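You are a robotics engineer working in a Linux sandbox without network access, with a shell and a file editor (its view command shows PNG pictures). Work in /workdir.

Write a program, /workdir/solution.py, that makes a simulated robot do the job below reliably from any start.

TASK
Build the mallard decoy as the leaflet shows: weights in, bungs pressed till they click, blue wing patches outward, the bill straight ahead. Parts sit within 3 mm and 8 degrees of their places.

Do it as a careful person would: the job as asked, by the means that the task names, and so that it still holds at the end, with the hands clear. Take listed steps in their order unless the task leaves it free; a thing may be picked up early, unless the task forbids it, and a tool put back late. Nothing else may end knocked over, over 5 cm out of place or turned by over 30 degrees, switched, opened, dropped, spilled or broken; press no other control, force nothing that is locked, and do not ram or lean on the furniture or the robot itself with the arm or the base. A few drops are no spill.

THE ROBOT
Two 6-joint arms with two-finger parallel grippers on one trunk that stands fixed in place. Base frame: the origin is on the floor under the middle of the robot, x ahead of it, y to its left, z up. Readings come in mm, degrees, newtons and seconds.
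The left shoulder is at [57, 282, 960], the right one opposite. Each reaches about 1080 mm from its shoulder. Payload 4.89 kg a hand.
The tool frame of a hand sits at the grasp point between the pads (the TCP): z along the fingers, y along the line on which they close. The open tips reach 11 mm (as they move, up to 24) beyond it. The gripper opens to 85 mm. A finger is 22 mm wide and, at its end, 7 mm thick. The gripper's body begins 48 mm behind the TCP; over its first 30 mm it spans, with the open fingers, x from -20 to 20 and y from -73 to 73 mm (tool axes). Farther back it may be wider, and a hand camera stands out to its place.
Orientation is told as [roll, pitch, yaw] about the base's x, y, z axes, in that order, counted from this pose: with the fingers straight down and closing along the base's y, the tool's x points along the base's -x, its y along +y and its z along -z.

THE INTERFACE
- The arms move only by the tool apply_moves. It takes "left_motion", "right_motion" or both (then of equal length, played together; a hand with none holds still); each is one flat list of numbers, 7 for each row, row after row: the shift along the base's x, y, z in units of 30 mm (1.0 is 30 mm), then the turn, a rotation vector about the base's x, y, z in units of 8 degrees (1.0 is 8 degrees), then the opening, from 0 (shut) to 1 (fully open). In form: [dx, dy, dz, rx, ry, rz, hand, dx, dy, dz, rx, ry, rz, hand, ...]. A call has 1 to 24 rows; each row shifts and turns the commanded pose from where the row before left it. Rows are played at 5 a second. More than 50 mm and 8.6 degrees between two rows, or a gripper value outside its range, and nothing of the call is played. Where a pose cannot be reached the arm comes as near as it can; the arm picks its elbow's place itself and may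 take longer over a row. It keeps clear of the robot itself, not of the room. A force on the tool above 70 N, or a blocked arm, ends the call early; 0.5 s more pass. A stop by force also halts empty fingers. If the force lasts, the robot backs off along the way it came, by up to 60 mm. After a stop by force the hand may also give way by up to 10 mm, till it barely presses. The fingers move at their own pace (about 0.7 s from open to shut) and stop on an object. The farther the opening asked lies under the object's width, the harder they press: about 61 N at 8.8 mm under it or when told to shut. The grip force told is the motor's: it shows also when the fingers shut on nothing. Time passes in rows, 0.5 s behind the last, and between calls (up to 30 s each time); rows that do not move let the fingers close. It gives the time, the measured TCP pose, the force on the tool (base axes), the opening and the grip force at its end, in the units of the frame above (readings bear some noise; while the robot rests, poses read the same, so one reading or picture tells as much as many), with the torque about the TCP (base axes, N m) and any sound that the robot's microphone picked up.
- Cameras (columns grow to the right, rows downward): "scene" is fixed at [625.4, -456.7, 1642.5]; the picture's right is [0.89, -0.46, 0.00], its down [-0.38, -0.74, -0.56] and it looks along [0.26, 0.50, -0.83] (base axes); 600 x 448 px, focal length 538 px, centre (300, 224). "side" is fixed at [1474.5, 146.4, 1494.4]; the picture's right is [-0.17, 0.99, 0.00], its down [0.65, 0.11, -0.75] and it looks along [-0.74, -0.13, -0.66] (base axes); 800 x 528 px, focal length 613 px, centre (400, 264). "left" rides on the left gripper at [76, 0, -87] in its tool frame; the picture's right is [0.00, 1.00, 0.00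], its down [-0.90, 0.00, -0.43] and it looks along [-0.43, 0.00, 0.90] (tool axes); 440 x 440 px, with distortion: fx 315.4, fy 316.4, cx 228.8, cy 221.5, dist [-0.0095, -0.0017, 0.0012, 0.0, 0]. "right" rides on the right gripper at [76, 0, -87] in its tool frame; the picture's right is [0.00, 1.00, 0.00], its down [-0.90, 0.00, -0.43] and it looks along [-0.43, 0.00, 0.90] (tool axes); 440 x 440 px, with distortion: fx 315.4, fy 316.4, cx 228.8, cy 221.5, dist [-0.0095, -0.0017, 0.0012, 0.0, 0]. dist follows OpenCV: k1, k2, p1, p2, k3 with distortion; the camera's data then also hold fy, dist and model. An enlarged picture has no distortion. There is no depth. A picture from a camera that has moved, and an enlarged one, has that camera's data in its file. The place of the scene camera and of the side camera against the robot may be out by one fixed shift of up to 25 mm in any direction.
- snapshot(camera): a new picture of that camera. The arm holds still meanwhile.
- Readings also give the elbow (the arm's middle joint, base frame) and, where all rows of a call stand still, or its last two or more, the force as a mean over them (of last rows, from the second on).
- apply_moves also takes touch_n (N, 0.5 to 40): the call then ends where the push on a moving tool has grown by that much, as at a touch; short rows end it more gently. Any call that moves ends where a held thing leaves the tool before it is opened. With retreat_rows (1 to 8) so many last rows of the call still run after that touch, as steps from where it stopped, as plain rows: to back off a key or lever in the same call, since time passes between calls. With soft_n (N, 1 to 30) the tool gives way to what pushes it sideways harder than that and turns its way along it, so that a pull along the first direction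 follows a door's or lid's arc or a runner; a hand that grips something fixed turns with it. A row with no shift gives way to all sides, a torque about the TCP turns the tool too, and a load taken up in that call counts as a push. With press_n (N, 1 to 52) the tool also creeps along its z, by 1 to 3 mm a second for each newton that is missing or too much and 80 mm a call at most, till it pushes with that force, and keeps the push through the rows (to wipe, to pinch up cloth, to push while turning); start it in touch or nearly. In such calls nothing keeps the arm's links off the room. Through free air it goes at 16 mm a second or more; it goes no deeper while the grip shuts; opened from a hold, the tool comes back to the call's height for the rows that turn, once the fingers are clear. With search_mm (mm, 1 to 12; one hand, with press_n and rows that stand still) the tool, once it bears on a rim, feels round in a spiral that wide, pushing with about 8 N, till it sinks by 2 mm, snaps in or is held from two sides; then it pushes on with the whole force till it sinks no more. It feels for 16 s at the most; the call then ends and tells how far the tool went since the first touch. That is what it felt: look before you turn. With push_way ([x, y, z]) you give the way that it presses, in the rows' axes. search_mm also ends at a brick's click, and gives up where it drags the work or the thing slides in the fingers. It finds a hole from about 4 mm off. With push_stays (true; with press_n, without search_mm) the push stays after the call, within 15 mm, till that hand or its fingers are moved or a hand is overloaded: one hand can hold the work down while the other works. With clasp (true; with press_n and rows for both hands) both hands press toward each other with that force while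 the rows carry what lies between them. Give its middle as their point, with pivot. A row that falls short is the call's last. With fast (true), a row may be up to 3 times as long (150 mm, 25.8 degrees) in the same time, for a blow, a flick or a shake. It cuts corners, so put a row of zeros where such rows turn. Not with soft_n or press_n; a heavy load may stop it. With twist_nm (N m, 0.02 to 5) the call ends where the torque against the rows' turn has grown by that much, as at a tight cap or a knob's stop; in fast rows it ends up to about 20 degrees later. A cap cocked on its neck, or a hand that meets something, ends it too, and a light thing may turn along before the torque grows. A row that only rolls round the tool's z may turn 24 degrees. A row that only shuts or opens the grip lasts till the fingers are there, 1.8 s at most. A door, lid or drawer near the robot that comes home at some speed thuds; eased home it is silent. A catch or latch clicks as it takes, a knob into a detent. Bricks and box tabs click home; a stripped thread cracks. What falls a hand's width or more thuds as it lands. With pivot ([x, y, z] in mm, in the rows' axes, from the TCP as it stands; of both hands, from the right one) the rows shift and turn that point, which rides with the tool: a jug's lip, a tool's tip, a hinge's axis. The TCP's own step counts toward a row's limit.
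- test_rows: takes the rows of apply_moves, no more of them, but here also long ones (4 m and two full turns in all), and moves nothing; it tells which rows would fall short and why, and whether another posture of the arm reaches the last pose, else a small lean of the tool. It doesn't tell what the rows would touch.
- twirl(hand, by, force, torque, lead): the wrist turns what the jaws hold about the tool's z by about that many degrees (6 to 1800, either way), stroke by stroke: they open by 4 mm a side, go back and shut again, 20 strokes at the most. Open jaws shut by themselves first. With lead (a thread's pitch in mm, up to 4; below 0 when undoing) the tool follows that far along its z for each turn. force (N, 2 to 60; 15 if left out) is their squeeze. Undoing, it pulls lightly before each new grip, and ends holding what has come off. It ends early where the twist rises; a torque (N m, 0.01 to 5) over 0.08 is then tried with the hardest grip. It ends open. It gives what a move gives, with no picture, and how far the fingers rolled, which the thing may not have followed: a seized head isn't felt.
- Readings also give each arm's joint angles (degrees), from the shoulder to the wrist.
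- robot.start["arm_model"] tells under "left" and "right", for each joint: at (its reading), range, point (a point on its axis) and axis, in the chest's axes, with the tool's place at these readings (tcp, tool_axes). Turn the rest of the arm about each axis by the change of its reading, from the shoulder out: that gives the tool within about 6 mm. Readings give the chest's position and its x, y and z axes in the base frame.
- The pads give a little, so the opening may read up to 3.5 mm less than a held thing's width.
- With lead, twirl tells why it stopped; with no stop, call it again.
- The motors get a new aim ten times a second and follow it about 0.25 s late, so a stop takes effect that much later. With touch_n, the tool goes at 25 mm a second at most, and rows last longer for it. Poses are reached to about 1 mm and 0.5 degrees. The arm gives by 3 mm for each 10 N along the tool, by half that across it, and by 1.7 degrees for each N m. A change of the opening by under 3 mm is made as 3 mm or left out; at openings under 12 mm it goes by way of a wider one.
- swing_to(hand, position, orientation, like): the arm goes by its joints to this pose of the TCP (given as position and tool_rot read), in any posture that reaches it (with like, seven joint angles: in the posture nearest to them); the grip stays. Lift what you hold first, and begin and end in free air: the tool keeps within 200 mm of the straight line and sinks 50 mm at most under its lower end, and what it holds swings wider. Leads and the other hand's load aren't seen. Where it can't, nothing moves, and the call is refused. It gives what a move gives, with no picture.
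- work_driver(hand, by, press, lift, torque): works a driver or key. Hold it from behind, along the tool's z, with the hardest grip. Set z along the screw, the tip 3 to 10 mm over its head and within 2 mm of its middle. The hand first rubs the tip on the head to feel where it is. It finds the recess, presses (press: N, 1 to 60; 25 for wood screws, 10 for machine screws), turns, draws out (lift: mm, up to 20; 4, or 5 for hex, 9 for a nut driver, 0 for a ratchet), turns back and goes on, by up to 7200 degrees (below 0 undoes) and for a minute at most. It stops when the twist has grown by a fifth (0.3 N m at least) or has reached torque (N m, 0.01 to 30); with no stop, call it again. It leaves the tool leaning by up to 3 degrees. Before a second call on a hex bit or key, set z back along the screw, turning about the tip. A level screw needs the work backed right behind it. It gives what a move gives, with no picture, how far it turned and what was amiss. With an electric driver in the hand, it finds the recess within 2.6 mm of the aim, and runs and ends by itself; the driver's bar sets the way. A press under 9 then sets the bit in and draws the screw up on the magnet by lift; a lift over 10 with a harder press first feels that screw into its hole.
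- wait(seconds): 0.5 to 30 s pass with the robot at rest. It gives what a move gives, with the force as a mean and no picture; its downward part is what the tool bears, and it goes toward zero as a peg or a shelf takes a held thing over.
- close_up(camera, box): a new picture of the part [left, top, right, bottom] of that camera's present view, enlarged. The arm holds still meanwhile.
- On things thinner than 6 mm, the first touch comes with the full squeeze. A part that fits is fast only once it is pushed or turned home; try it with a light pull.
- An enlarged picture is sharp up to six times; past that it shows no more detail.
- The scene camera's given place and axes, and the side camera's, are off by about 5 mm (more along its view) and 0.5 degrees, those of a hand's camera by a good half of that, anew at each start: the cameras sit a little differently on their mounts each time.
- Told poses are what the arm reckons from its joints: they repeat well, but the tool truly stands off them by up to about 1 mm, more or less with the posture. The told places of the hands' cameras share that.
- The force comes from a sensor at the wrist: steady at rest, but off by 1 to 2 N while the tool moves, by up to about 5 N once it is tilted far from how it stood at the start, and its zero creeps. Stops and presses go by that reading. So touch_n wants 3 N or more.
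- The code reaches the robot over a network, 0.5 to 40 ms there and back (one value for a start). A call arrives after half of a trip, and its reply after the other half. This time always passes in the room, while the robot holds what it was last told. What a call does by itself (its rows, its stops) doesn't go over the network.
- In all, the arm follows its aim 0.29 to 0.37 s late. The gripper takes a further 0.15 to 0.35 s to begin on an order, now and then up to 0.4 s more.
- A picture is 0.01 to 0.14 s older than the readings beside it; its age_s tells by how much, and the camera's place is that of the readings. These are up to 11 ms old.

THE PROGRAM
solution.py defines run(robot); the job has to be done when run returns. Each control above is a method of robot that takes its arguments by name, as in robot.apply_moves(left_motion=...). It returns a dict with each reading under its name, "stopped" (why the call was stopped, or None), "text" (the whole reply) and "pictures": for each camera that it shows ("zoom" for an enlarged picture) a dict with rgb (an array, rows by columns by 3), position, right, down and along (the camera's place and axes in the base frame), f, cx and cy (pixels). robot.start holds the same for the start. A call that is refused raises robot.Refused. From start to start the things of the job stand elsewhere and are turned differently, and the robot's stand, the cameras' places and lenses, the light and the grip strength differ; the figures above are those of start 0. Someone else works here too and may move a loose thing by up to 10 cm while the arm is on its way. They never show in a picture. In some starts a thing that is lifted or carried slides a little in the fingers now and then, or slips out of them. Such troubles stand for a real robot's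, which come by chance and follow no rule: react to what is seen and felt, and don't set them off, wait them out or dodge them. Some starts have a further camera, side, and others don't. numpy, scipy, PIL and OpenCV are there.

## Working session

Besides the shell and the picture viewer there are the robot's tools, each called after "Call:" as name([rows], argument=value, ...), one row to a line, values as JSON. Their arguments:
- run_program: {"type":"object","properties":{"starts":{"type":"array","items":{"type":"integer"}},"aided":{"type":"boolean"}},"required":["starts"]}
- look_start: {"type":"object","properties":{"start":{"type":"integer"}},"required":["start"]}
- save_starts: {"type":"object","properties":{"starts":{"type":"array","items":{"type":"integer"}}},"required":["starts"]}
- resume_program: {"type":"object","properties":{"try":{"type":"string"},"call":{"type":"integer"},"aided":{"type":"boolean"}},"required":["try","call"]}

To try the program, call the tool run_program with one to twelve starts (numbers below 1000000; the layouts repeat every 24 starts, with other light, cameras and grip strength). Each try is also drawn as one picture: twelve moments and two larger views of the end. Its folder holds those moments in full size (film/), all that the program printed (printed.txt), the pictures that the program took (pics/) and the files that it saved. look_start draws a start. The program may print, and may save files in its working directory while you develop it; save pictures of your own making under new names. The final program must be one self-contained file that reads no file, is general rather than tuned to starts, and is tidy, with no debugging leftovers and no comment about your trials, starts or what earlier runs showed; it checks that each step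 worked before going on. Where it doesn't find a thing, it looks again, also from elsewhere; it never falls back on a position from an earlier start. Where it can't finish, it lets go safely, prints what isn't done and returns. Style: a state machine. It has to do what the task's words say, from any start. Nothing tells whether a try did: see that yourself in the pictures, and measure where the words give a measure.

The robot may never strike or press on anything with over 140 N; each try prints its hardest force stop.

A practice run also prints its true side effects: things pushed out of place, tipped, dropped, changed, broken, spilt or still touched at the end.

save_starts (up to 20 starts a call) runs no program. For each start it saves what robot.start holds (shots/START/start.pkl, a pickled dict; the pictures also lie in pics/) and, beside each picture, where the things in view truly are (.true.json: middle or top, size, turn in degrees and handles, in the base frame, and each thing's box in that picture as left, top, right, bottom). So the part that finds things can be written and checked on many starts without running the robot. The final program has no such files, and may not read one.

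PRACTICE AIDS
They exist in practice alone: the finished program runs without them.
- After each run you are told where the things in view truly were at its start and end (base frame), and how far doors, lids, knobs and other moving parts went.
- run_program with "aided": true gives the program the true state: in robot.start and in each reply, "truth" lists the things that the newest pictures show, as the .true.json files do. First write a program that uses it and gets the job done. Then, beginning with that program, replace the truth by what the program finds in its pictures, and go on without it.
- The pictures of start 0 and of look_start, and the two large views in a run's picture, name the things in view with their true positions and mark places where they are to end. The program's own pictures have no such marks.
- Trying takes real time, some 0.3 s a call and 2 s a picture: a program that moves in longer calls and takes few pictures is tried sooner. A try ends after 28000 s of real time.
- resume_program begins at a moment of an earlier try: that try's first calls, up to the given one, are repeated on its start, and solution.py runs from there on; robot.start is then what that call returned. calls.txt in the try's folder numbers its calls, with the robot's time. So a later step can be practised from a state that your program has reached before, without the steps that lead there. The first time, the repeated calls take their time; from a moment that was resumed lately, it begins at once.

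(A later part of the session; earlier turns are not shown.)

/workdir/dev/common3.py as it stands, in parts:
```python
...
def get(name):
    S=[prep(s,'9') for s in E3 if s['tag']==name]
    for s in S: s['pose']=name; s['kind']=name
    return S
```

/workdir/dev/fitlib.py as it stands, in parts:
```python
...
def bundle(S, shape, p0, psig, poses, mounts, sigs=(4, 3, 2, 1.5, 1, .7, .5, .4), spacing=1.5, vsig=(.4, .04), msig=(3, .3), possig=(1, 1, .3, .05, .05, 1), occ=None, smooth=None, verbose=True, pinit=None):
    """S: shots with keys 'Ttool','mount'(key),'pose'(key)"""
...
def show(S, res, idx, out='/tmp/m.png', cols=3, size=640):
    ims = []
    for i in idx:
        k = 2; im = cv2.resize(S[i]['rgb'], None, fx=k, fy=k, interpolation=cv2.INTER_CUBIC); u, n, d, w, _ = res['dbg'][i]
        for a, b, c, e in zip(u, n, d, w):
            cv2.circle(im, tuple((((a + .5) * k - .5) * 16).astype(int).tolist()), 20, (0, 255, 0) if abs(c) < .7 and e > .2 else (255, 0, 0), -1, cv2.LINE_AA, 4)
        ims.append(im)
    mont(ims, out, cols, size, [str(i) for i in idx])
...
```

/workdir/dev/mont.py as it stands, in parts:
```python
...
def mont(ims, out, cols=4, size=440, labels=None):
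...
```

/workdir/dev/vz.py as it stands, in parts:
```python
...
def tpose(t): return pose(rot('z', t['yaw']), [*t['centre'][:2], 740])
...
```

```bash
cd /workdir/dev; cat fitlib.py; cat common3.py; cat fbody.py; cat ffing.py; cat vz.py
```

```text
from vz import *
from scipy.spatial import ConvexHull
from scipy.interpolate import CubicSpline
from scipy.linalg import solve
def apply(T, X): return X @ T[:3, :3].T + T[:3, 3]
def twist(v): return pose(Rot.from_rotvec(v[3:6], degrees=True).as_matrix(), v[:3])
def loft(rows, upright=False, e=1.0, fine=1, n=48, floor=0):
    rows = np.asarray(rows, float)
    if fine > 1: rows = CubicSpline(np.arange(len(rows)), rows)(np.arange((len(rows) - 1) * fine + 1) / fine)
    t = np.arange(n) * 2 * np.pi / n
    c, s = (np.sign(v) * np.abs(v) ** e for v in (np.cos(t), np.sin(t)))
    V = rows[:, None, :3] + np.zeros((n, 1)); V[..., 1] += rows[:, 3:4] * c; V[..., 0 if upright else 2] += rows[:, 4:5] * s
    if floor is not None: V[..., 2] = np.maximum(V[..., 2], floor)
    return V
def lathe(prof, x=0, y=0, n=48): return loft([(x, y, z, r, r) for r, z in prof], True, n=n, floor=None)
def circle(r, z, x=0, y=0):
    t = np.linspace(0, 2 * np.pi, 49); return np.stack([x + r * np.cos(t), y + r * np.sin(t), z + 0 * t], 1)
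def planes(V):
    V = V.reshape(-1, 3); eq = ConvexHull(V, qhull_options='QJ').equations
    return eq[np.unique(np.round(eq[:, :3] * 12), axis=0, return_index=True)[1]]
def blocked(eq, C, X, eps=0.25):
    a = eq[:, :3] @ C + eq[:, 3] + eps; b = (X - C) @ eq[:, :3].T
    with np.errstate(divide='ignore', invalid='ignore'): t = -a / b
    return np.where(b < 0, t, 0).max(1) < np.minimum(np.where(b > 0, t, 1).min(1), 1)
def allv(m): return np.concatenate([s.reshape(-1, 3) for s in m['solids']] + list(m.get('curves', [])))
def samples(m, C, spacing, eqs):
    V = allv(m); segs = []; o = 0; piece = []
    for k, s in enumerate(m['solids']):
        n = s.shape[1]; d = s.reshape(-1, 3) - C; z = d.mean(0); z /= np.linalg.norm(z)
        x = np.cross(z, [0.31, 0.42, 0.17]); x /= np.linalg.norm(x); y = np.cross(z, x)
        u = np.stack([d @ x, d @ y], 1) / (d @ z)[:, None] * 1000
        i = cv2.convexHull(u.astype(np.float32), returnPoints=False)[:, 0]; j = np.roll(i, -1)
        ok = np.abs(i // n - j // n) <= m.get('skip', 3)
        if k not in m.get('mute', ()): segs.append(np.stack([i, j], 1)[ok] + o); piece.append(k)
        o += len(d)
    for k, c in enumerate(m.get('curves', [])):
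        i = np.arange(len(c) - 1) + o; segs.append(np.stack([i, i + 1], 1)); o += len(c); piece.append(100 + k)
    I = []; Tt = []; Pc = []
    for sg, k in zip(segs, piece):
        a, b = V[sg[:, 0]], V[sg[:, 1]]; r = a - C; r /= np.linalg.norm(r, axis=1)[:, None]
        L = np.linalg.norm(np.cross(b - a, r), axis=1) + 1e-9; cs = np.r_[0, np.cumsum(L)]
        s = np.arange(spacing / 2, cs[-1], spacing); q = np.searchsorted(cs, s) - 1
        I.append(sg[q]); Tt.append((s - cs[q]) / L[q]); Pc.append(np.full(len(s), k))
    I = np.concatenate(I); t = np.concatenate(Tt)[:, None]; Pc = np.concatenate(Pc)
    X = V[I[:, 0]] * (1 - t) + V[I[:, 1]] * t; keep = np.ones(len(X), bool)
    for k, eq in enumerate(eqs):
        keep &= ~(blocked(eq, C, X, m.get('eps', .25)) & (Pc != k))
    for k, l in m.get('merge', ()):
        keep &= ~(blocked(eqs[l], C, C + (X - C) * 2, -0.8) & (Pc == k))
    return I[keep], t[keep], Pc[keep]
def proj(p, Tc, X):
    d = (X - Tc[:3, 3]) @ Tc[:3, :3]; return d[:, :2] / d[:, 2:] * p['f'] + [p['cx'] - .5, p['cy'] - .5]
def profile(img, u, n, R, step=0.5):
    s = np.arange(-R - 1, R + 1 + 1e-6, step); tg = n[:, ::-1] * [1, -1]
    P = u[:, None, None] + s[None, :, None, None] * n[:, None, None] + np.array([-2, -1, 0, 1, 2])[None, None, :, None] * tg[:, None, None]
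    P = P.reshape(len(u), -1, 2).astype(np.float32)
    v = cv2.remap(img, P[..., 0], P[..., 1], cv2.INTER_CUBIC, borderMode=cv2.BORDER_REPLICATE).reshape(len(u), len(s), 5, 3).mean(2)
    k = int(round(1 / step)); g = np.linalg.norm(v[:, 2 * k:] - v[:, :-2 * k], axis=2)
    return s[k:-k], g, v[:, k:-k]
def findedge(img, u, n, sig):
    s, g, v = profile(img, u, n, int(2.5 * sig) + 2)
    pk = (g[:, 1:-1] >= g[:, :-2]) & (g[:, 1:-1] > g[:, 2:])
    sharp = g - cv2.blur(g, (13, 1)) * .7
    sc = np.sqrt(np.maximum(sharp[:, 1:-1], 0)) * np.exp(-.5 * (s[1:-1] / sig) ** 2) * pk
    j = sc.argmax(1) + 1; i = np.arange(len(u)); a, b, c = g[i, j - 1], g[i, j], g[i, j + 1]
    d = s[j] + .5 * .5 * (a - c) / np.minimum(a - 2 * b + c, -1e-6)
    w = np.clip(sharp[i, j] / 12, 0, 1) ** 2 * pk[i, j - 1]
    return np.clip(d, -99, 99), w
def bundle(S, shape, p0, psig, poses, mounts, sigs=(4, 3, 2, 1.5, 1, .7, .5, .4), spacing=1.5, vsig=(.4, .04), msig=(3, .3), possig=(1, 1, .3, .05, .05, 1), occ=None, smooth=None, verbose=True, pinit=None):
    """S: shots with keys 'Ttool','mount'(key),'pose'(key)"""
    p0 = np.array(p0, float); psig = np.array(psig, float) + 1e-6; p = p0.copy() if pinit is None else np.array(pinit, float)
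    pk = list(poses); mk = list(mounts); npar = len(p)
    x = np.zeros(6 * (len(pk) + len(mk) + len(S)))
    sg = np.r_[np.tile(possig, len(pk)), np.tile(np.repeat(msig, 3), len(mk)), np.tile(np.repeat(vsig, 3), len(S))] + 1e-6
    def cam(s, i, x):
        a = 6 * pk.index(s['pose']); b = 6 * (len(pk) + mk.index(s['mount'])); c = 6 * (len(pk) + len(mk) + i)
        To = poses[s['pose']] @ twist(x[a:a + 6])
        if s.get('held'): return np.linalg.inv(To) @ mounts[s['mount']] @ twist(x[b:b + 6]), np.r_[a:a + 6, b:b + 6]
        return np.linalg.inv(To) @ s['Ttool'] @ twist(x[c:c + 6]) @ mounts[s['mount']] @ twist(x[b:b + 6]), np.r_[a:a + 6, b:b + 6, c:c + 6]
    for sig in sigs:
        kinds = {s.get('kind') for s in S}; M = {}
        for kd in kinds:
            m = shape(p, kd); V = allv(m)
            M[kd] = m, V, [planes(s) for s in m['solids']], np.stack([(allv(shape(p + .01 * np.eye(npar)[k] * min(1, psig[k] * 10), kd)) - V) / (.01 * min(1, psig[k] * 10)) for k in range(npar)], -1) if npar else np.zeros(V.shape + (0,))
        rowsJ = []; rs = []; ws = []; dbg = []
        for i, s in enumerate(S):
            m, V, eqs, dV = M[s.get('kind')]
            Tc, ix = cam(s, i, x); I, t, Pc = samples(m, Tc[:3, 3], spacing, eqs)
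            X = V[I[:, 0]] * (1 - t) + V[I[:, 1]] * t; u = proj(s, Tc, X); H, W = s['rgb'].shape[:2]
            ok = (u > 4).all(1) & (u[:, 0] < W - 5) & (u[:, 1] < H - 5)
            if occ: ok &= ~occ(s, Tc, X)
            I, t, X, u, Pc = I[ok], t[ok], X[ok], u[ok], Pc[ok]
            if len(u) == 0: dbg.append((u, u, u[:, 0], u[:, 0], Pc)); continue
            tg = proj(s, Tc, V[I[:, 1]]) - proj(s, Tc, V[I[:, 0]]); tg /= np.linalg.norm(tg, axis=1)[:, None] + 1e-12; n = tg[:, ::-1] * [1, -1]
            mm = np.linalg.norm(X.mean(0) - Tc[:3, 3]) / s['f']
            d, w = findedge(s['rgb'].astype(np.float32), u, n, max(sig / mm, 1))
            J = np.zeros((len(u), npar + len(x)))
            G = np.stack([((proj(s, Tc, X + .01 * e) - u) * n).sum(1) / .01 for e in np.eye(3)], 1)
            J[:, :npar] = np.einsum('ni,nik->nk', G, dV[I[:, 0]] * (1 - t[..., None]) + dV[I[:, 1]] * t[..., None])
            for k in ix:
                y = x.copy(); y[k] += .001; J[:, npar + k] = ((proj(s, cam(s, i, y)[0], X) - u) * n).sum(1) / .001
            rowsJ.append(J * mm); rs.append(d * mm); ws.append(w); dbg.append((u, n, d, w, Pc))
        J = np.concatenate(rowsJ); r = np.concatenate(rs); w = np.concatenate(ws); dx = np.zeros(J.shape[1])
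        pr = 1 / np.r_[psig, sg] ** 2; cur = np.r_[p - p0, x]
        for it in range(8):
            e = r - J @ dx; c = max(sig * .25, .12); ww = w / (1 + (e / c) ** 2) ** 2 / (c * 2.5) ** 2
            A = J.T @ (J * ww[:, None]) + np.diag(pr); bb = J.T @ (ww * r) - pr * cur
            if smooth is not None: A[:npar, :npar] += smooth.T @ smooth; bb[:npar] -= smooth.T @ smooth @ p
            dx = np.linalg.solve(A, bb)
        p = p + dx[:npar]; x = x + dx[npar:]
        e = r - J @ dx
        if verbose: print(f'sig {sig} n {len(r)} med {np.median(np.abs(e[w > .5])):.3f} inl {np.mean((np.abs(e) < .25) & (w > .2)):.2f}')
    x6 = x.reshape(-1, 6)
    return dict(p=p, poses={k: poses[k] @ twist(x6[i]) for i, k in enumerate(pk)}, dpose=x6[:len(pk)], mounts={k: mounts[k] @ twist(x6[len(pk) + i]) for i, k in enumerate(mk)}, dmount=x6[len(pk):len(pk) + len(mk)], dview=x6[len(pk) + len(mk):], dbg=dbg, psd=np.sqrt(np.diag(np.linalg.inv(A)))[:npar], cams=[cam(s, i, x)[0] for i, s in enumerate(S)])
def show(S, res, idx, out='/tmp/m.png', cols=3, size=640):
    ims = []
    for i in idx:
        k = 2; im = cv2.resize(S[i]['rgb'], None, fx=k, fy=k, interpolation=cv2.INTER_CUBIC); u, n, d, w, _ = res['dbg'][i]
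        for a, b, c, e in zip(u, n, d, w):
            cv2.circle(im, tuple((((a + .5) * k - .5) * 16).astype(int).tolist()), 20, (0, 255, 0) if abs(c) < .7 and e > .2 else (255, 0, 0), -1, cv2.LINE_AA, 4)
        ims.append(im)
    mont(ims, out, cols, size, [str(i) for i in idx])
TOLD = {'left': pose(np.array([[0.0004, -0.9027, -0.4303], [1.0, 0.0004, 0.0002], [0.0, -0.4303, 0.9027]]), [76.16, .16, -87.61]),
        'right': pose(np.array([[0.0005, -0.9027, -0.4302], [1.0, 0.0004, 0.0003], [-0.0001, -0.4302, 0.9027]]), [77.13, .08, -86.17])}
for T in TOLD.values(): T[:3, :3] = Rot.from_matrix(T[:3, :3]).as_matrix()
def prep(s, run):
    h = s['cam']; A = campose(s) @ np.linalg.inv(TOLD[h]); B = s['tcp'][h]
    s['Ttool'] = pose(Rot.from_matrix([A[:3, :3], B[:3, :3]]).mean().as_matrix(), (A[:3, 3] + B[:3, 3]) / 2); s['mount'] = (run, h); return s
from fitlib import *
import ffing
rf=pickle.load(open('fing.res','rb'))
def fingercal(F):
    for s in F: s['mount']=0; s['pose']=0; s['held']=True; s['kind']=s['w'][s['cam']]
    r=bundle(F,ffing.shape,rf['p'],np.zeros(12),{0:np.eye(4)},{0:TOLD[F[0]['cam']]},spacing=.7,possig=[0]*6,msig=(3,.2),sigs=(4,4,3,2,1.5,1,.5,.4,.3,.2),verbose=False)
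    return r['mounts'][0]
E3=pickle.load(open('../runs/006_start9/e3.pkl','rb'))
try: M9=pickle.load(open('m9.res','rb'))
except Exception:
    M9={('9',h):fingercal([s for s in E3 if s['tag']=='finger' and s['cam']==h]) for h in SIDE}
    print(np.linalg.inv(M9['9','right'])@rf['mounts']['9','right']); M9['9','right']=rf['mounts']['9','right']
    pickle.dump(M9,open('m9.res','wb'))
def get(name):
    S=[prep(s,'9') for s in E3 if s['tag']==name]
    for s in S: s['pose']=name; s['kind']=name
    return S
from fitlib import *
S=[];poses={};mounts={}
for run in ['007_start0','007_start2','007_start3','007_start12']:
    for s in pickle.load(open(f'../runs/{run}/e4.pkl','rb')):
        if s['tag']=='decoy body':
            prep(s,run); s['pose']=run; poses[run]=tpose(s['true']); mounts[s['mount']]=TOLD[s['cam']]; S.append(s)
for s in pickle.load(open('../runs/006_start9/e3.pkl','rb'))[5:15]:
    prep(s,'9'); s['pose']='9'; poses['9']=tpose(s['true']); mounts[s['mount']]=TOLD[s['cam']]; S.append(s)
names='bx by br px py pr ph pc dx dr tx tw th tc deck ly w0 w0b w1 w1b r0 r0b hx'.split()
p0=[15,31,9.4,-35,27,4,8,1,88,6.3,-94,5.8,11,1,60,49, -85.5,-1.5,-75.5,-1.5,57,2.3,0]
sg=[1]*23; sg[14]=0
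HULL=[(0,0,0,58,120),(0,0,8,65,131),(0,0,18,69,138),(0,0,30,70,139.5),(0,0,42,68,136),(0,0,53,64,128),(0,0,60,58.5,118)]
def shape(p,kind=None):
    d=dict(zip(names,p)); g=lambda s:[d[k] for k in s.split()]; z=d['deck']
    H=np.array(HULL,float); H[:,3:]=p[23:37].reshape(7,2); H[:,0]=d['hx']
    V=loft(H,True,p[37],3,72); V[...,1]*=1+p[38]*V[...,0]/140
    sol=[V]; cur=[circle(d['dr'],z,d['dx'])]
    for s in (1,-1):
        sol.append(lathe([(d['pr'],z),(d['pr'],z+d['ph']-d['pc']),(d['pr']-d['pc'],z+d['ph'])],d['px'],s*d['py']))
        cur+= [circle(d['br'],z,d['bx'],s*d['by']), np.array([(-40,s*d['ly'],z),(50,s*d['ly'],z)])]
    sq=np.array([(1,1,0),(-1,1,0),(-1,-1,0),(1,-1,0)])
    sol.append(np.array([sq*w+[d['tx'],0,h] for w,h in [(d['tw'],z),(d['tw'],z+d['th']-d['tc']),(d['tw']-d['tc'],z+d['th'])]]))
    for k,ym in (('w0',33),('w1',38),('r0',46)):
        y=np.linspace(-ym,ym,13); cur.append(np.stack([d[k]+d[k+'b']*(y/49)**2,y,0*y+z],1))
    return dict(solids=sol,curves=cur,skip=9)
p0=p0+list(np.array(HULL)[:,3:].ravel())+[.92,0]; sg=sg+[3]*14+[.1,.05]
sm=np.zeros((8,39))
for i in range(4):
    for k in range(2): sm[i*2+k,23+k+2*i:23+k+2*i+8:2]=np.array([1,-3,3,-1])*.5
def occ(s,Tc,X):
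    u=proj(s,Tc,X); a=(u-[s['cx'],s['cy']])/s['f']
    return (a[:,1]>.09)&(np.abs(a[:,0])>.3)
if __name__=='__main__':
    r=bundle(S,shape,p0,sg,poses,mounts,spacing=3,possig=(2,2,1,.01,.01,1),occ=occ,smooth=sm,sigs=(5,4,3,2,1,.7,.5,.4))
    print({k:(round(float(v),2),round(float(e),2)) for k,v,e in zip(names,r['p'],r['psd'])}); print(r['p'][23:37].reshape(7,2).T,r['p'][37:]*100)
    print(r['dpose']); print(list(mounts)); print(r['dmount']); print(r['dview'].std(0)); print(r['dview'][:29])
    pickle.dump(r,open('body.res','wb')); show(S,r,[0,5,12,33,70,125])
from fitlib import *
rb=pickle.load(open('body2.res','rb'))
S=[]
for run,f in [('007_start0','e4'),('007_start2','e4'),('007_start3','e4'),('007_start12','e4'),('006_start9','e3')]:
    for s in pickle.load(open(f'../runs/{run}/{f}.pkl','rb')):
        key=(run if f=='e4' else '9',s['cam'])
        if s['tag']=='finger' and key in rb['mounts']:
            s['mount']=key; s['pose']=key; s['held']=True; s['kind']=s['w'][s['cam']]; S.append(s)
names='gap t1 t2 hw len rad z0 z1 z2 tilt0 tilt1 gap1'.split()
p0=[0,1.8,7,11,37.5,3,0,0,0,0,0,0]; sg=[1,1,1,.5,1,1,2,1,1,1,1,.5]
def shape(p,w):
    d=dict(zip(names,p)); sol=[];cur=[]; k=(85-w)/85
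    zt=tip(w)+d['z0']+d['z1']*k+d['z2']*k*k; a=np.radians(np.linspace(0,90,7))
    c=np.stack([d['hw']-d['rad']+d['rad']*np.cos(a),-d['rad']+d['rad']*np.sin(a)],1)
    o=np.r_[[(d['hw'],-d['len'])],c,c[::-1]*[-1,1],[(-d['hw'],-d['len'])]]
    for s in (1,-1):
        def P(x,t,z):
            x,t,z=np.broadcast_arrays(x,t,z)
            return np.stack([x,s*(w/2+d['gap']+d['gap1']*k+t+np.radians(d['tilt0']+d['tilt1']*k)*(z+19)),zt+z],-1)
        cur.append(P(np.r_[o[3:,0]],0,o[3:,1]) if w>20 else P(o[9:,0],0,o[9:,1]))
        cur.append(P(d['hw'],d['t1'],np.array([-4,-d['len']]))); cur.append(P(d['hw'],d['t2'],np.array([-4,-d['len']])))
        cur.append(P(d['hw'],np.array([d['t1'],d['t2']]),-d['len']))
        cur.append(P(o[3,0],np.array([0,d['t2']]),o[3,1])); cur.append(P(-d['hw'],np.array([0,3]),-d['len']))
    return dict(solids=[],curves=cur)
if __name__=='__main__':
    poses={k:np.eye(4) for k in rb['mounts']}
    r=bundle(S,shape,p0,sg,poses,rb['mounts'],spacing=.7,possig=[0]*6,msig=(.15,.03),sigs=(1.5,1,.7,.5,.4,.3,.2))
    print({k:(round(float(v),2),round(float(e),2)) for k,v,e in zip(names,r['p'],r['psd'])}); print(r['dmount'])
    show(S,r,[0,2,4,16,23,29])
    r2=bundle(S,shape,r['p'],np.zeros(12),poses,rb['mounts'],spacing=.7,possig=[0]*6,msig=(3,.3),sigs=(.5,.4,.3,.2))
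    print(r2['dmount'])
    for k in poses:
        D=r2['mounts'][k]@np.linalg.inv(rb['mounts'][k]); print(k,[ (apply(D,np.array([0,0,z]))-[0,0,z]) for z in (20,100)])
    pickle.dump(r,open('fing.res','wb'))
from base import *
from mont import mont
def campose(p):
    R = np.stack([p['right'], p['down'], p['along']], 1); U, _, Vt = np.linalg.svd(R)
    return pose(U @ Vt, p['position'])
def rect(p, T, z, xr, yr, k=5, grid=10, Tc=None, plane='xy'):
    xs = np.arange(xr[0], xr[1], 1 / k); ys = np.arange(yr[1], yr[0], -1 / k)
    X, Y = np.meshgrid(xs, ys)
    P = np.stack([X, Y, X * 0 + z], -1) if plane == 'xy' else np.stack([X, X * 0 + z, Y], -1) if plane == 'xz' else np.stack([X * 0 + z, X, Y], -1)
    P = P @ T[:3, :3].T + T[:3, 3]
    Tc = campose(p) if Tc is None else Tc
    d = (P - Tc[:3, 3]) @ Tc[:3, :3]
    u = (d[..., :2] / d[..., 2:] * p['f'] + [p['cx'] - .5, p['cy'] - .5]).astype(np.float32)
    im = cv2.remap(p['rgb'], u[..., 0], u[..., 1], cv2.INTER_CUBIC)
    if grid:
        o = im.copy()
        for x in range(int(np.ceil(xr[0] / grid)) * grid, int(xr[1]), grid):
            cv2.line(o, (int((x - xr[0]) * k), 0), (int((x - xr[0]) * k), 9999), (0, 255, 255), 1); cv2.putText(im, str(x), (int((x - xr[0]) * k), 12), 0, .35, (255, 255, 0))
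        for y in range(int(np.ceil(yr[0] / grid)) * grid, int(yr[1]), grid):
            cv2.line(o, (0, int((yr[1] - y) * k)), (9999, int((yr[1] - y) * k)), (0, 255, 255), 1); cv2.putText(im, str(y), (0, int((yr[1] - y) * k)), 0, .35, (255, 255, 0))
        im = cv2.addWeighted(im, .75, o, .25, 0)
    return im
def tpose(t): return pose(rot('z', t['yaw']), [*t['centre'][:2], 740])
def save(im, f='/tmp/m.png'): cv2.imwrite(f, im[..., ::-1])
```

```bash
cd /workdir/dev; cat e2.py e3.py e4.py mont.py fbody2.py; ls ../start0/pics; ls ../shots/0
```

```text
def run(robot):
    b = Bot(robot)
    th = {t['name']: t for t in b.truth}
    for name, h, w in [('left wing', 'right', 41), ('right wing', 'right', 41), ('decoy head', 'right', 45), ('decoy tail', 'left', 50), ('wooden bung','left',24), ('neck dowel','right',12)]:
        t = th[name]; c = np.array(t['centre']); yaw = t['yaw']
        fw = np.array([np.cos(np.radians(yaw)), np.sin(np.radians(yaw)), 0])
        off, zt = {'left wing': (15, 4), 'right wing': (15, 4), 'decoy head': (-20, 28), 'decoy tail': (10, 3), 'wooden bung': (0, 9), 'neck dowel': (0, 40)}[name]
        ty = (yaw + 90) % 180 - 90
        if w < 30: ty = 0
        G = tool([*(c + off * fw)[:2], 740 + zt + tip(w)], ty)
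        via(b, h, up(G, 80), op=min(1, (w + 24) / 85))
        b.shot(h, tag=name + ' pre')
        b.move(h, G, step=20, show=True)
        b.move(h, op=0, still=1, show=True)
        b.shot(h, tag=name + ' held')
        b.move(h, up(G, 120), show=True)
        b.shot(h, tag=name + ' lifted')
        cam = robot.start['pictures']['side']
        P = np.array([800, SIDE[h] * 100 - 100, 1150.]); d = cam['position'] - P
        way = np.degrees(np.arctan2(d[1], d[0])); tl = 90 + np.degrees(np.arctan2(d[2], np.hypot(d[0], d[1])))
        for dt, dy in [(0, 0), (-30, 0), (-60, 0), (-30, 90), (-90, 0), (-90, 90)]:
            T = tool(P, way + dy, tl + dt, way)
            print(ik(h, T))
            jmove(b, h, T, still=2)
            u = project(cam, P + T[:3, 2] * 15); k = 44 + 16 * (w > 30) * ('wing' in name or 'head' in name)
            b.shot('side', [u[0] - k * 1.5, u[1] - k, u[0] + k * 1.5, u[1] + k], tag=name + ' under')
        b.shot(h, tag=name + ' after')
        jmove(b, h, up(G, 200)); b.move(h, up(G, 10)); b.move(h, up(G, -3), touch_n=5, show=True)
        b.move(h, op=min(1, (w + 24) / 85), still=1); b.move(h, up(G, 150))
        via(b, h, tool((550, SIDE[h] * 350, 1050)))
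    b.save('e2.pkl')
def run(robot):
    b = Bot(robot)
    th = {}
    for t in sorted(b.truth, key=lambda t: -t['centre'][0]): th[t['name']] = t
    print(th)
    for h, names in [('right', ['decoy body', 'left wing', 'right wing', 'decoy head', 'neck dowel']), ('left', ['decoy body', 'decoy tail', 'wooden bung', 'ballast weight', 'neck ring'])]:
        park(b, 'left' if h == 'right' else 'right')
        via(b, h, tool((720, SIDE[h] * 300, 1000)))
        fingers(b, h)
        for name in names:
            t = th[name]; c = np.array(t['centre']); rad = max(t['size']) / 2 + 10; dist = 230
            if name == 'decoy body': c = c + [0, 0, 25]; rad = 125; dist = 270
            w0 = radial(h, c); views = []
            few = max(t['size']) < 60
            for i, yaw in enumerate(range(-160, 161, 80 if few else 40)):
                for tilt, upa in ([(32, 2), (-12, 12)] if i % 2 == 0 else [(32, 2), (5, 8)]):
                    T = aim(c, dist, w0 + yaw, tilt, w0 + yaw, upa)
                    if okpose(h, T): views.append(T)
            for T in views:
                jmove(b, h, T, still=3) if b.cmd[h][2,3] > 840 and np.linalg.norm(T[:3,3]-b.cmd[h][:3,3]) < 200 and T[2,3] > 840 else via(b, h, T, z=880)
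                b.shot(h, boxof(T, c, rad), tag=name)
                b.shots[-1]['true'] = t
            print(name, len(views), min(T[2,3] for T in views))
    b.save('e3.pkl')
def run(robot):
    b = Bot(robot)
    def body():
        r = robot.snapshot(camera='scene'); return [t for t in r['truth'] if t['name'] == 'decoy body'][0]
    for h in SIDE:
        park(b, 'left' if h == 'right' else 'right')
        for y in (370, 90):
            c = np.array([860, SIDE[h] * y, 740]); w0 = radial(h, c)
            T = aim(c, 450, w0 + SIDE[h] * 165, 25.5, w0 + SIDE[h] * 165 - 180); print(ik(h, T), T[:3, 3])
            via(b, h, T)
            b.shot(h, tag='survey'); b.shot(h, [0, 0, 440, 440], tag='survey1')
            for u in (0, 200):
                for v in (0, 200): b.shot(h, [u, v, u + 240, v + 240], tag='tile')
            if y == 370: fingers(b, h)
        t = body(); c = np.array(t['centre']) + [0, 0, 25]; w0 = radial(h, c); views = []
        for yaw in (165, 110, 55, 0, -55, -110, -165):
            for tilt, way, upa, dist in [(25, w0, 8, 230), (8, w0, 10, 200), (40, w0, 8, 210)][:3 if abs(yaw) > 100 else 2]:
                T = aim(c, dist, w0 + SIDE[h] * yaw, tilt, way, upa)
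                if okpose(h, T) and T[2, 3] > 860: views.append(T)
        for T in views:
            jmove(b, h, T, still=3)
            b.shot(h, boxof(T, c, 110), tag='decoy body'); b.shots[-1]['true'] = [t for t in b.shots[-1]['truth'] if t['name'] == 'decoy body'][0]
        print(len(views))
    b.save('e4.pkl')
import sys, cv2, numpy as np
def mont(ims, out, cols=4, size=440, labels=None):
    t=[]
    for i,im in enumerate(ims):
        if isinstance(im,str): lab=im.split('/')[-1]; im=cv2.imread(im)
        else: lab=labels[i] if labels else str(i); im=np.ascontiguousarray(im[...,::-1]) if im.ndim==3 else cv2.cvtColor(im,cv2.COLOR_GRAY2BGR)
        k=size/max(im.shape[:2]); im=cv2.resize(im,None,fx=k,fy=k,interpolation=cv2.INTER_AREA if k<1 else cv2.INTER_CUBIC)
        c=np.zeros((size,size,3),np.uint8); c[:im.shape[0],:im.shape[1]]=im[:size,:size]; cv2.putText(c,lab,(3,14),0,.45,(0,255,255),1); t.append(c)
    while len(t)%cols: t.append(t[0]*0)
    cv2.imwrite(out,np.vstack([np.hstack(t[i:i+cols]) for i in range(0,len(t),cols)]))
if __name__=='__main__':
    mont(sys.argv[3:],'/tmp/m.png',int(sys.argv[1]),int(sys.argv[2]))
from fbody import *
r0=pickle.load(open('body.res','rb'))
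poses={}
for s in S:
    poses[s['mount']]=tpose(s['true'])@pose(p=(0,0,0)); s['pose']=s['mount']
p0=r0['p'].copy(); sg=np.array(sg,float)
for k,v in dict(bx=15,by=31,px=-35,py=27,dx=87,tx=-95).items(): p0[names.index(k)]=v; sg[names.index(k)]=.03
r=bundle(S,shape,p0,sg,poses,r0['mounts'],spacing=3,possig=(2,2,2,.05,.05,1),occ=occ,smooth=sm,sigs=(3,2,1,.7,.5,.4),vsig=(.2,.04))
print({k:(round(float(v),2),round(float(e),2)) for k,v,e in zip(names,r['p'],r['psd'])}); print(r['p'][23:37].reshape(7,2).T,r['p'][37:]*100)
print(r['dpose']); print(r['dmount']); print(r['dview'].std(0))
pickle.dump(r,open('body2.res','wb'))
000_left.json
000_left.png
000_right.json
000_right.png
000_scene.json
000_scene.png
000_side.json
000_side.png
pics
start.pkl
```

View /workdir/start0/pics/000_scene.png

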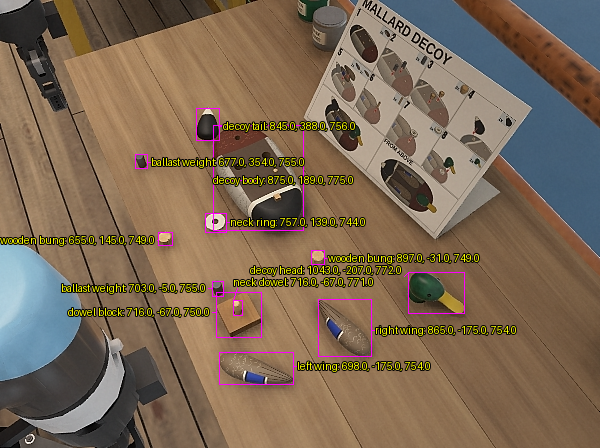

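View /workdir/start0/pics/000_side.png

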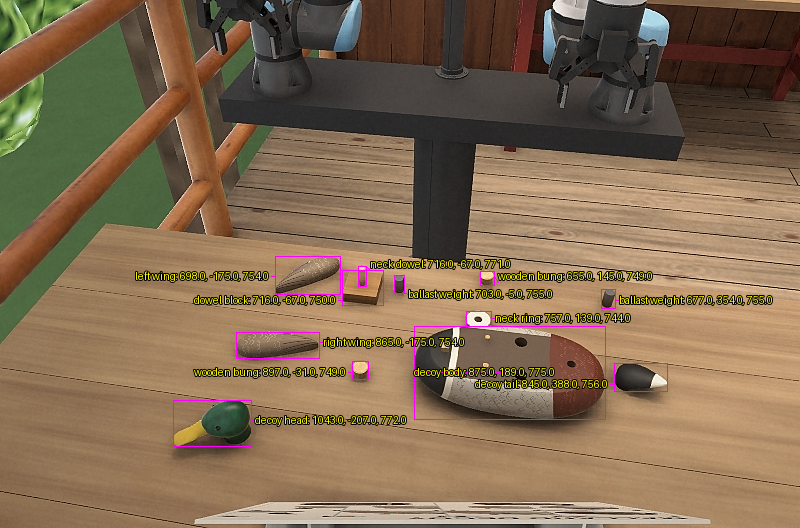

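```bash
cd /workdir/dev; cat > /tmp/a.py <<'E'
import sys; sys.path.insert(0,'/workdir/dev')
from common3 import *
S=get('left wing'); print(S[0]['true'])
mont([s['rgb'] for s in S[:16]],'/tmp/m.png',4,400)
E2=pickle.load(open('../runs/005_start9/e2.pkl','rb'))
U=[s for s in E2 if 'wing' in s['tag'] and 'under' in s['tag']]
mont([s['rgb'] for s in U],'/tmp/m2.png',4,440)
print(U[0]['rgb'].shape)
E
python3 /tmp/a.py
```

```text
{'name': 'left wing', 'centre': [722.0, -396.0, 754.0], 'size': [130.0, 41.0, 27.0], 'yaw': 92.0, 'tilt': 0, 'foot_top_z': [740.0, 767.0]}
(528, 800, 3)
```

View /tmp/m.png

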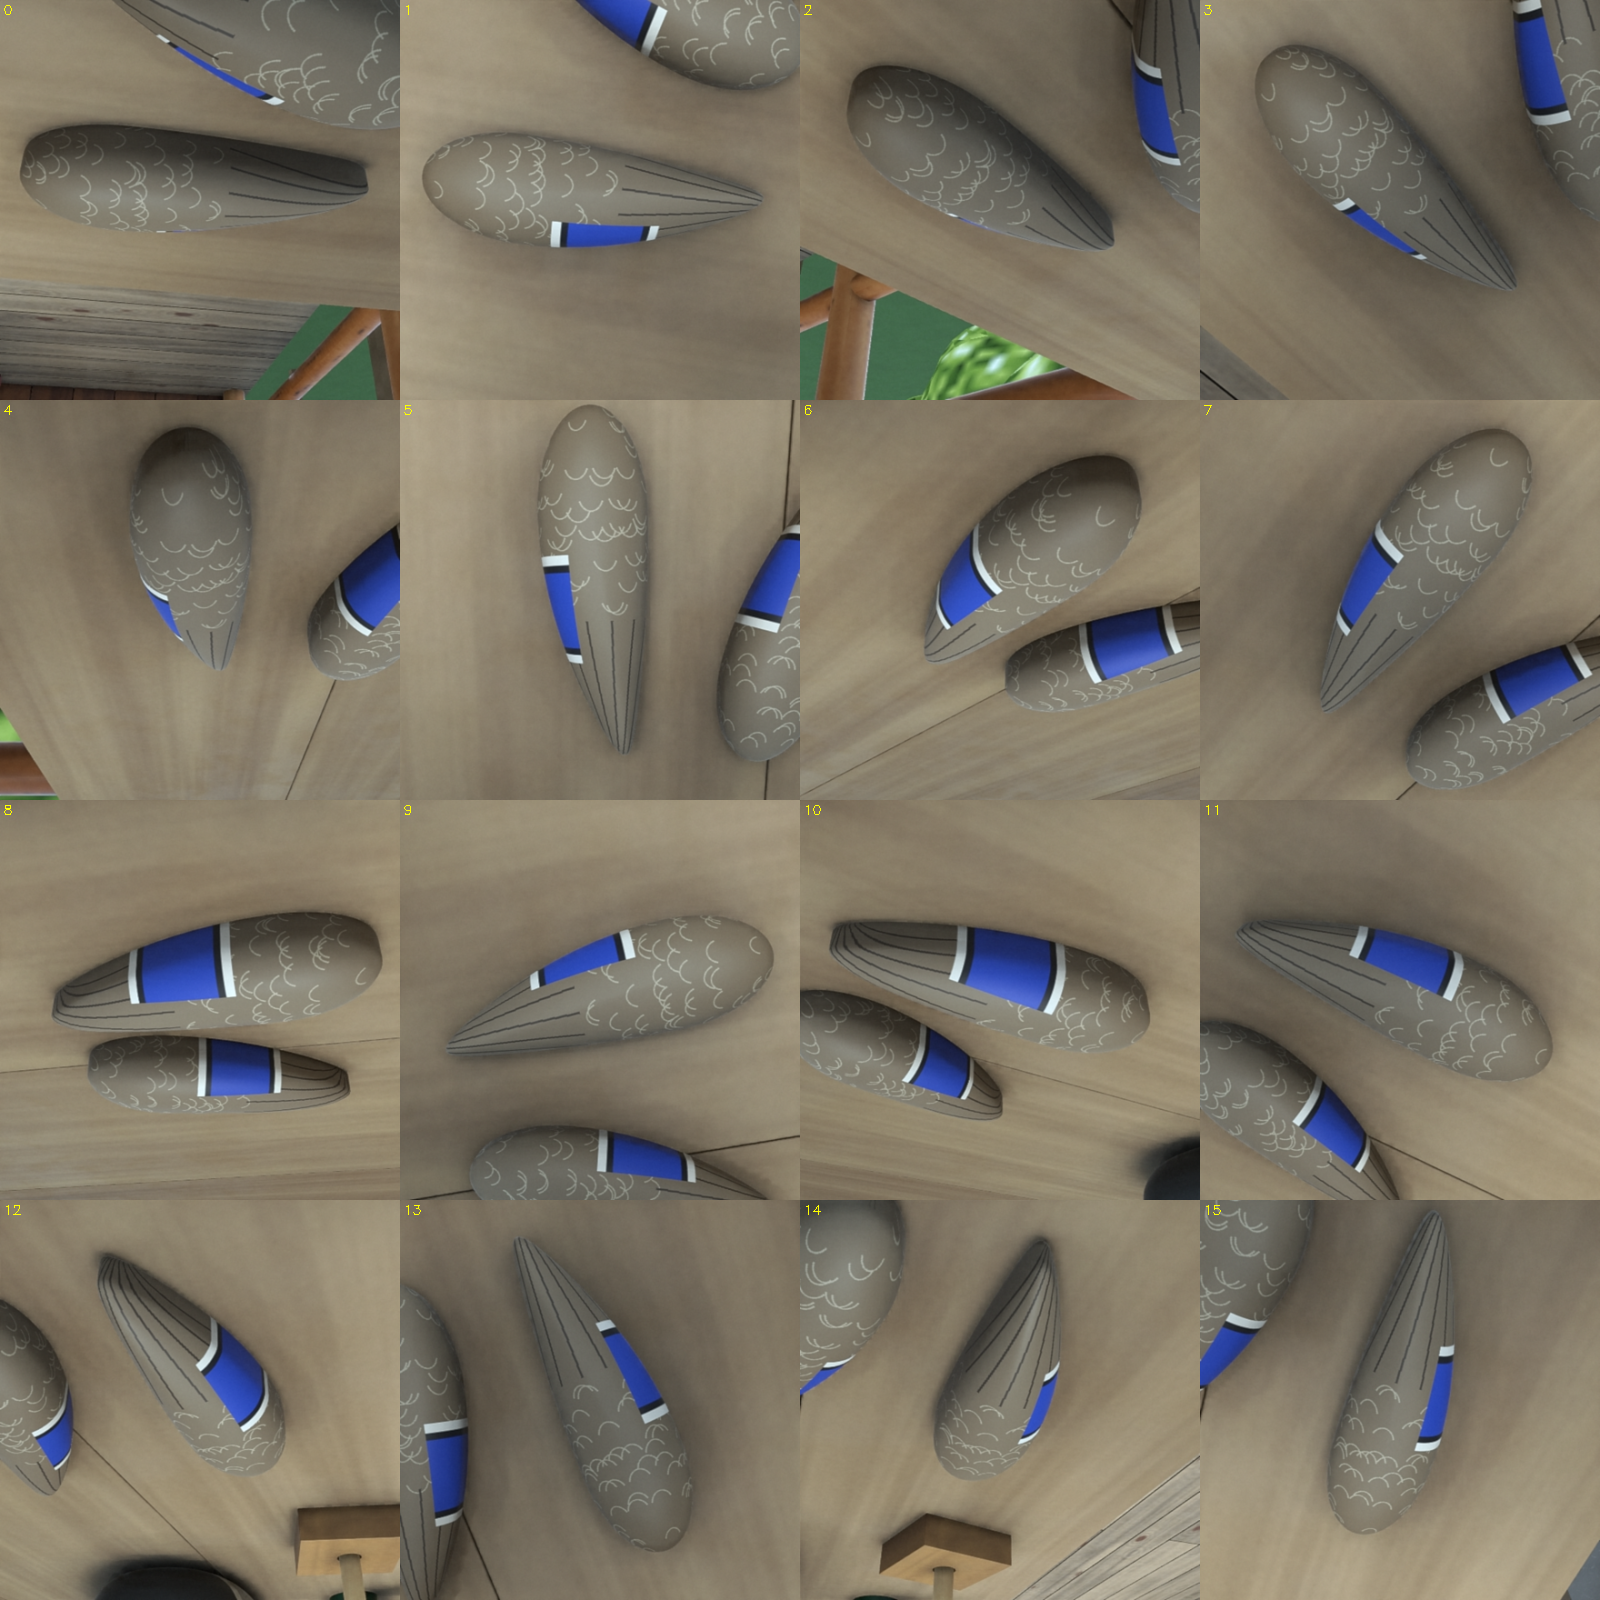

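View /tmp/m2.png

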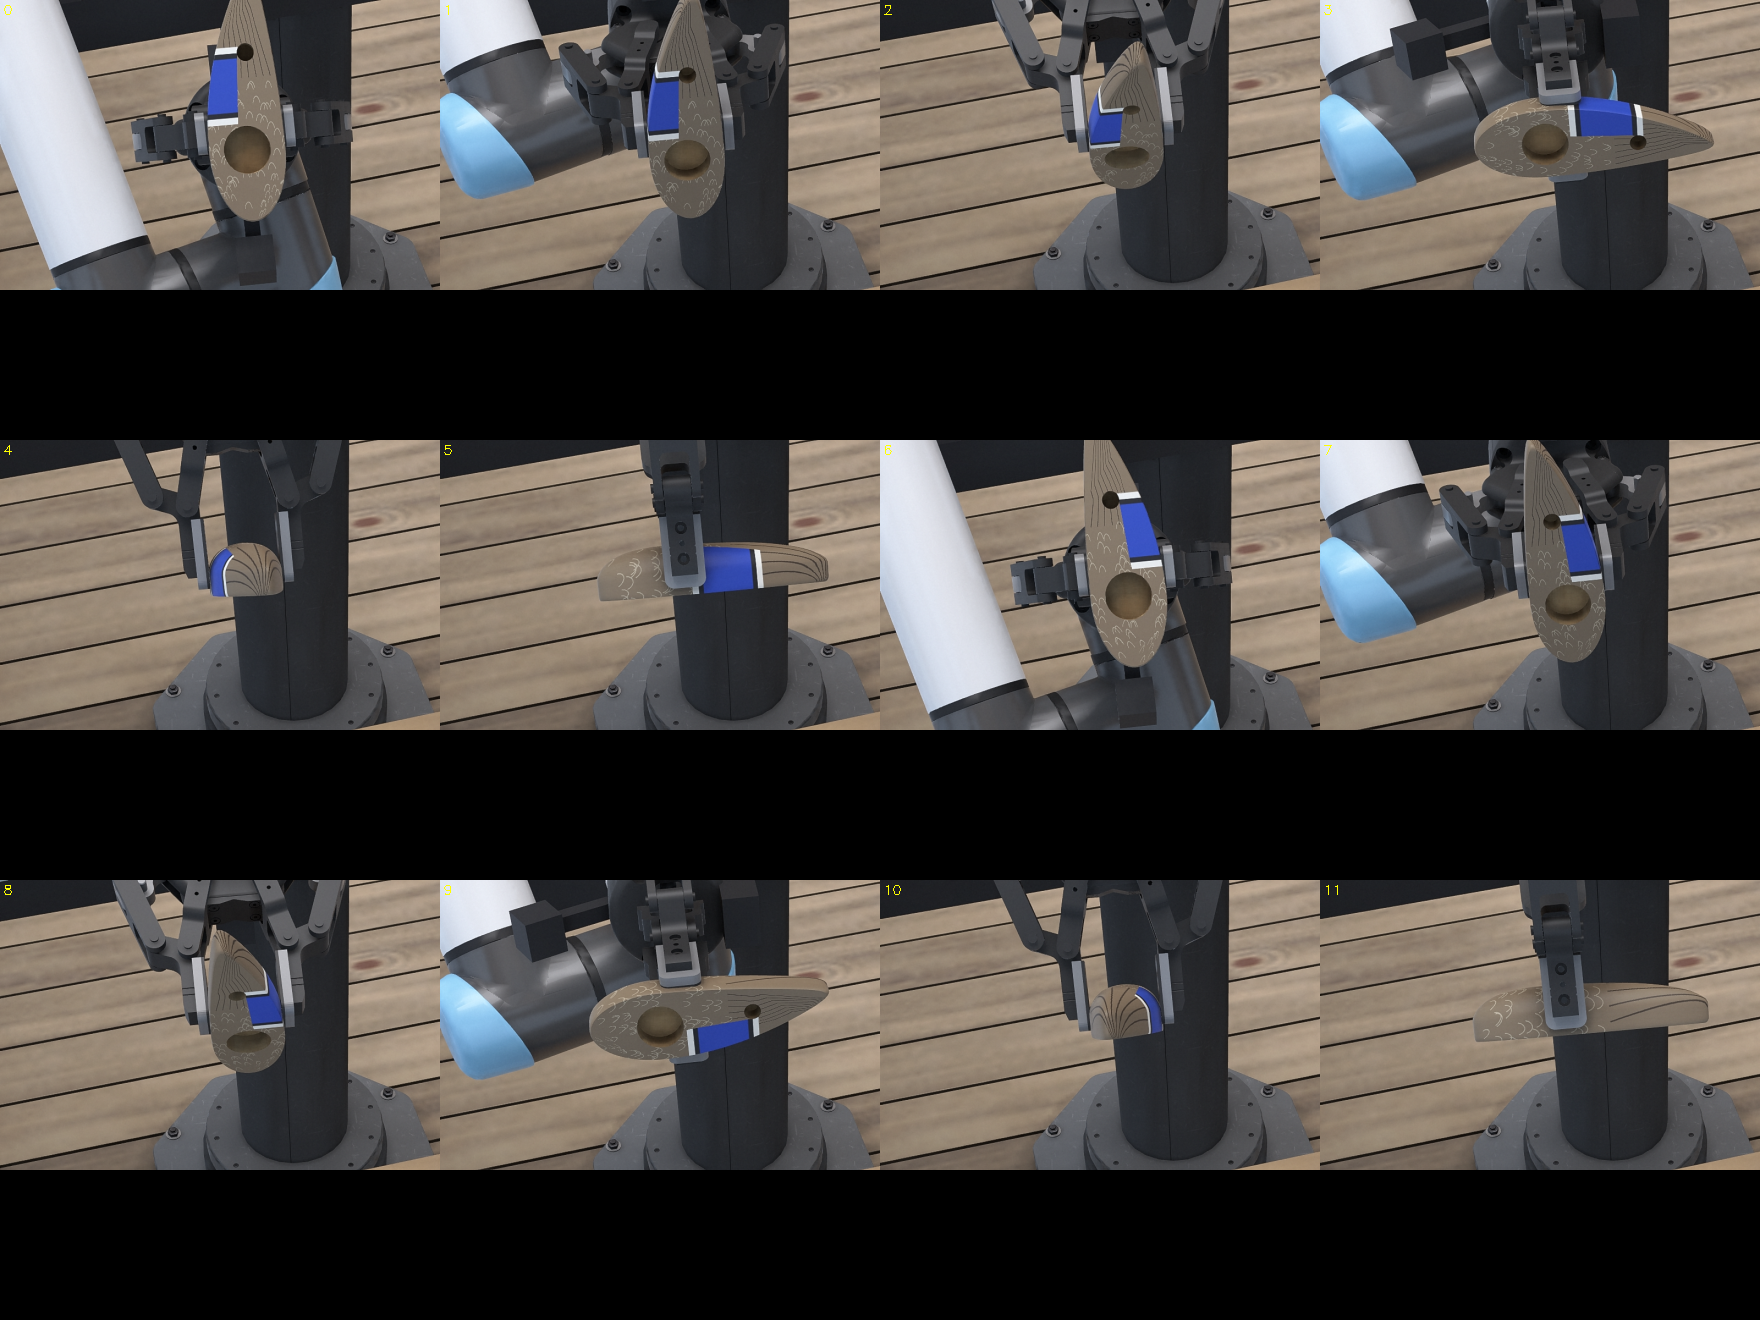

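```bash
cd /workdir/dev; cat > fwing.py <<'E'
from common3 import *
S=get('left wing')+get('right wing')
poses={s['pose']:tpose(s['true']) for s in S}
names='x0 L c0 c1 c2 c3 w0 w1 w2 w3 w4 zw top a0 a1 a2 a3 b0 b1 b2 b3 py ps'.split()
p0=[0,65,0,4.5,-4.5,0,19,7,-2,0,0, 11,27, -27,-23.5,-21,0, 7,9.5,13,0, 9,.1]
sg=[.01,1,1,3,3,3,2,3,3,3,3,3,1, 2,2,2,0,2,2,2,0,3,.1]
# dome rings: fraction of height, sx, sy, ox, oy
FR=np.array([.3,.6,.82,.95,1])
p0+=[.97,.88,.72,.48,.25]+[.95,.8,.58,.33,.12]+[0,1,3,6,9]+[0]*5; sg+=[.03,.05,.1,.1,.1]*2+[2,3,4,5,5]+[1]*5
N=64
def rings(p):
    d=dict(zip(names,p)); t=np.arange(N)*2*np.pi/N; c,s=np.cos(t),np.sin(t)
    x=d['x0']+d['L']*c; y=d['c0']+d['c1']*c+d['c2']*c*c+d['c3']*c**3+s*(d['w0']+d['w1']*c+d['w2']*c*c+d['w3']*c**3+d['w4']*c**4)
    q=np.array(p[23:43]).reshape(4,5)
    rows=np.r_[[(d['zw'],1,1,0,0)],np.c_[d['zw']+FR*(d['top']-d['zw']),q.T]]
    rows=CubicSpline(np.arange(6),rows)(np.arange(11)/2)
    rows=np.r_[[(0,1,1,0,0)],rows]
    return np.stack([x*rows[:,1:2]+rows[:,3:4],y*rows[:,2:3]+rows[:,4:5],0*x+rows[:,:1]],-1)
def section(V,x):
    h=V[:,:N//2+1][:,::-1]
    return np.array([(x,np.interp(x,r[:,0],r[:,1]),r[0,2]) for r in h])
def shape(p,kind):
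    d=dict(zip(names,p)); V=rings(p); cur=[]
    def upto(x):
        c=section(V,x); y=d['py']+d['ps']*x; yy=np.minimum.accumulate(c[:,1])-1e-4*np.arange(len(c))
        k=np.interp(-y,-yy,np.arange(len(c))); u=np.r_[0,np.linspace(1,k,9)]
        return np.stack([np.interp(u,np.arange(len(c)),c[:,i]) for i in range(3)],1)
    for k in 'a0 a1 a2 b0 b1 b2'.split(): cur.append(upto(d[k]))
    cur.append(np.array([upto(x)[-1] for x in np.linspace(d['a0'],d['b2'],7)]))
    cur.append(np.array([upto(x)[0] for x in np.linspace(d['a0'],d['b2'],7)])+[0,0,0]); cur.pop()
    m=[1,1 if 'left' in kind else -1,1]
    return dict(solids=[V*m],curves=[c*m for c in cur],skip=3,eps=.6)
if __name__=='__main__':
    r=bundle(S,shape,p0,sg,poses,{('9','right'):M9['9','right']},spacing=1.5,possig=(1,1,.7,.03,.03,1),msig=(.1,.03),vsig=(.2,.04),sigs=(2,2,1.5,1,1,.7,.5,.4,.3,.3))
    print({k:(round(float(v),2),round(float(e),2)) for k,v,e in zip(names,r['p'],r['psd'])}); print(r['p'][23:].reshape(4,5))
    print(r['dpose']); print(r['dmount']); print(r['dview'].std(0))
    pickle.dump(r,open('wing.res','wb')); show(S,r,[0,1,6,8,10,12],size=600)
E
time python3 fwing.py
```

```text
sig 2 n 8498 med 0.246 inl 0.49
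sig 2 n 8368 med 0.226 inl 0.52
sig 1.5 n 8366 med 0.178 inl 0.56
sig 1 n 8359 med 0.141 inl 0.61
sig 1 n 8362 med 0.138 inl 0.61
sig 0.7 n 8348 med 0.119 inl 0.63
sig 0.5 n 8342 med 0.113 inl 0.64
sig 0.4 n 8348 med 0.109 inl 0.64
sig 0.3 n 8349 med 0.105 inl 0.64
sig 0.3 n 8346 med 0.105 inl 0.64
{'x0': (-0.0, 0.01), 'L': (63.98, 0.09), 'c0': (-0.49, 0.54), 'c1': (3.54, 0.25), 'c2': (-3.69, 0.05), 'c3': (1.05, 0.06), 'w0': (18.71, 0.03), 'w1': (8.63, 0.05), 'w2': (1.1, 0.15), 'w3': (0.89, 0.14), 'w4': (-2.93, 0.25), 'zw': (8.7, 0.21), 'top': (26.18, 0.28), 'a0': (-26.84, 0.1), 'a1': (-23.57, 0.1), 'a2': (-21.07, 0.1), 'a3': (0.0, 0.0), 'b0': (8.9, 0.11), 'b1': (8.9, 0.11), 'b2': (12.39, 0.11), 'b3': (0.0, 0.0), 'py': (8.68, 0.54), 'ps': (0.09, 0.0)}
[[ 0.98  0.85  0.67  0.47  0.25]
 [ 0.97  0.84  0.61  0.34  0.12]
 [ 0.57  3.91  7.75  7.81  8.78]
 [ 0.14  0.27  0.76  0.26 -0.03]]
[[-0.28  0.53  0.33  0.    0.   -0.42]
 [ 0.19  0.57  0.12  0.   -0.   -0.32]]
[[-0.05  0.04  0.01 -0.01 -0.01  0.01]]
[0.09 0.07 0.04 0.01 0.01 0.  ]
real	0m6.810s
user	0m8.844s
sys	0m0.297s
```

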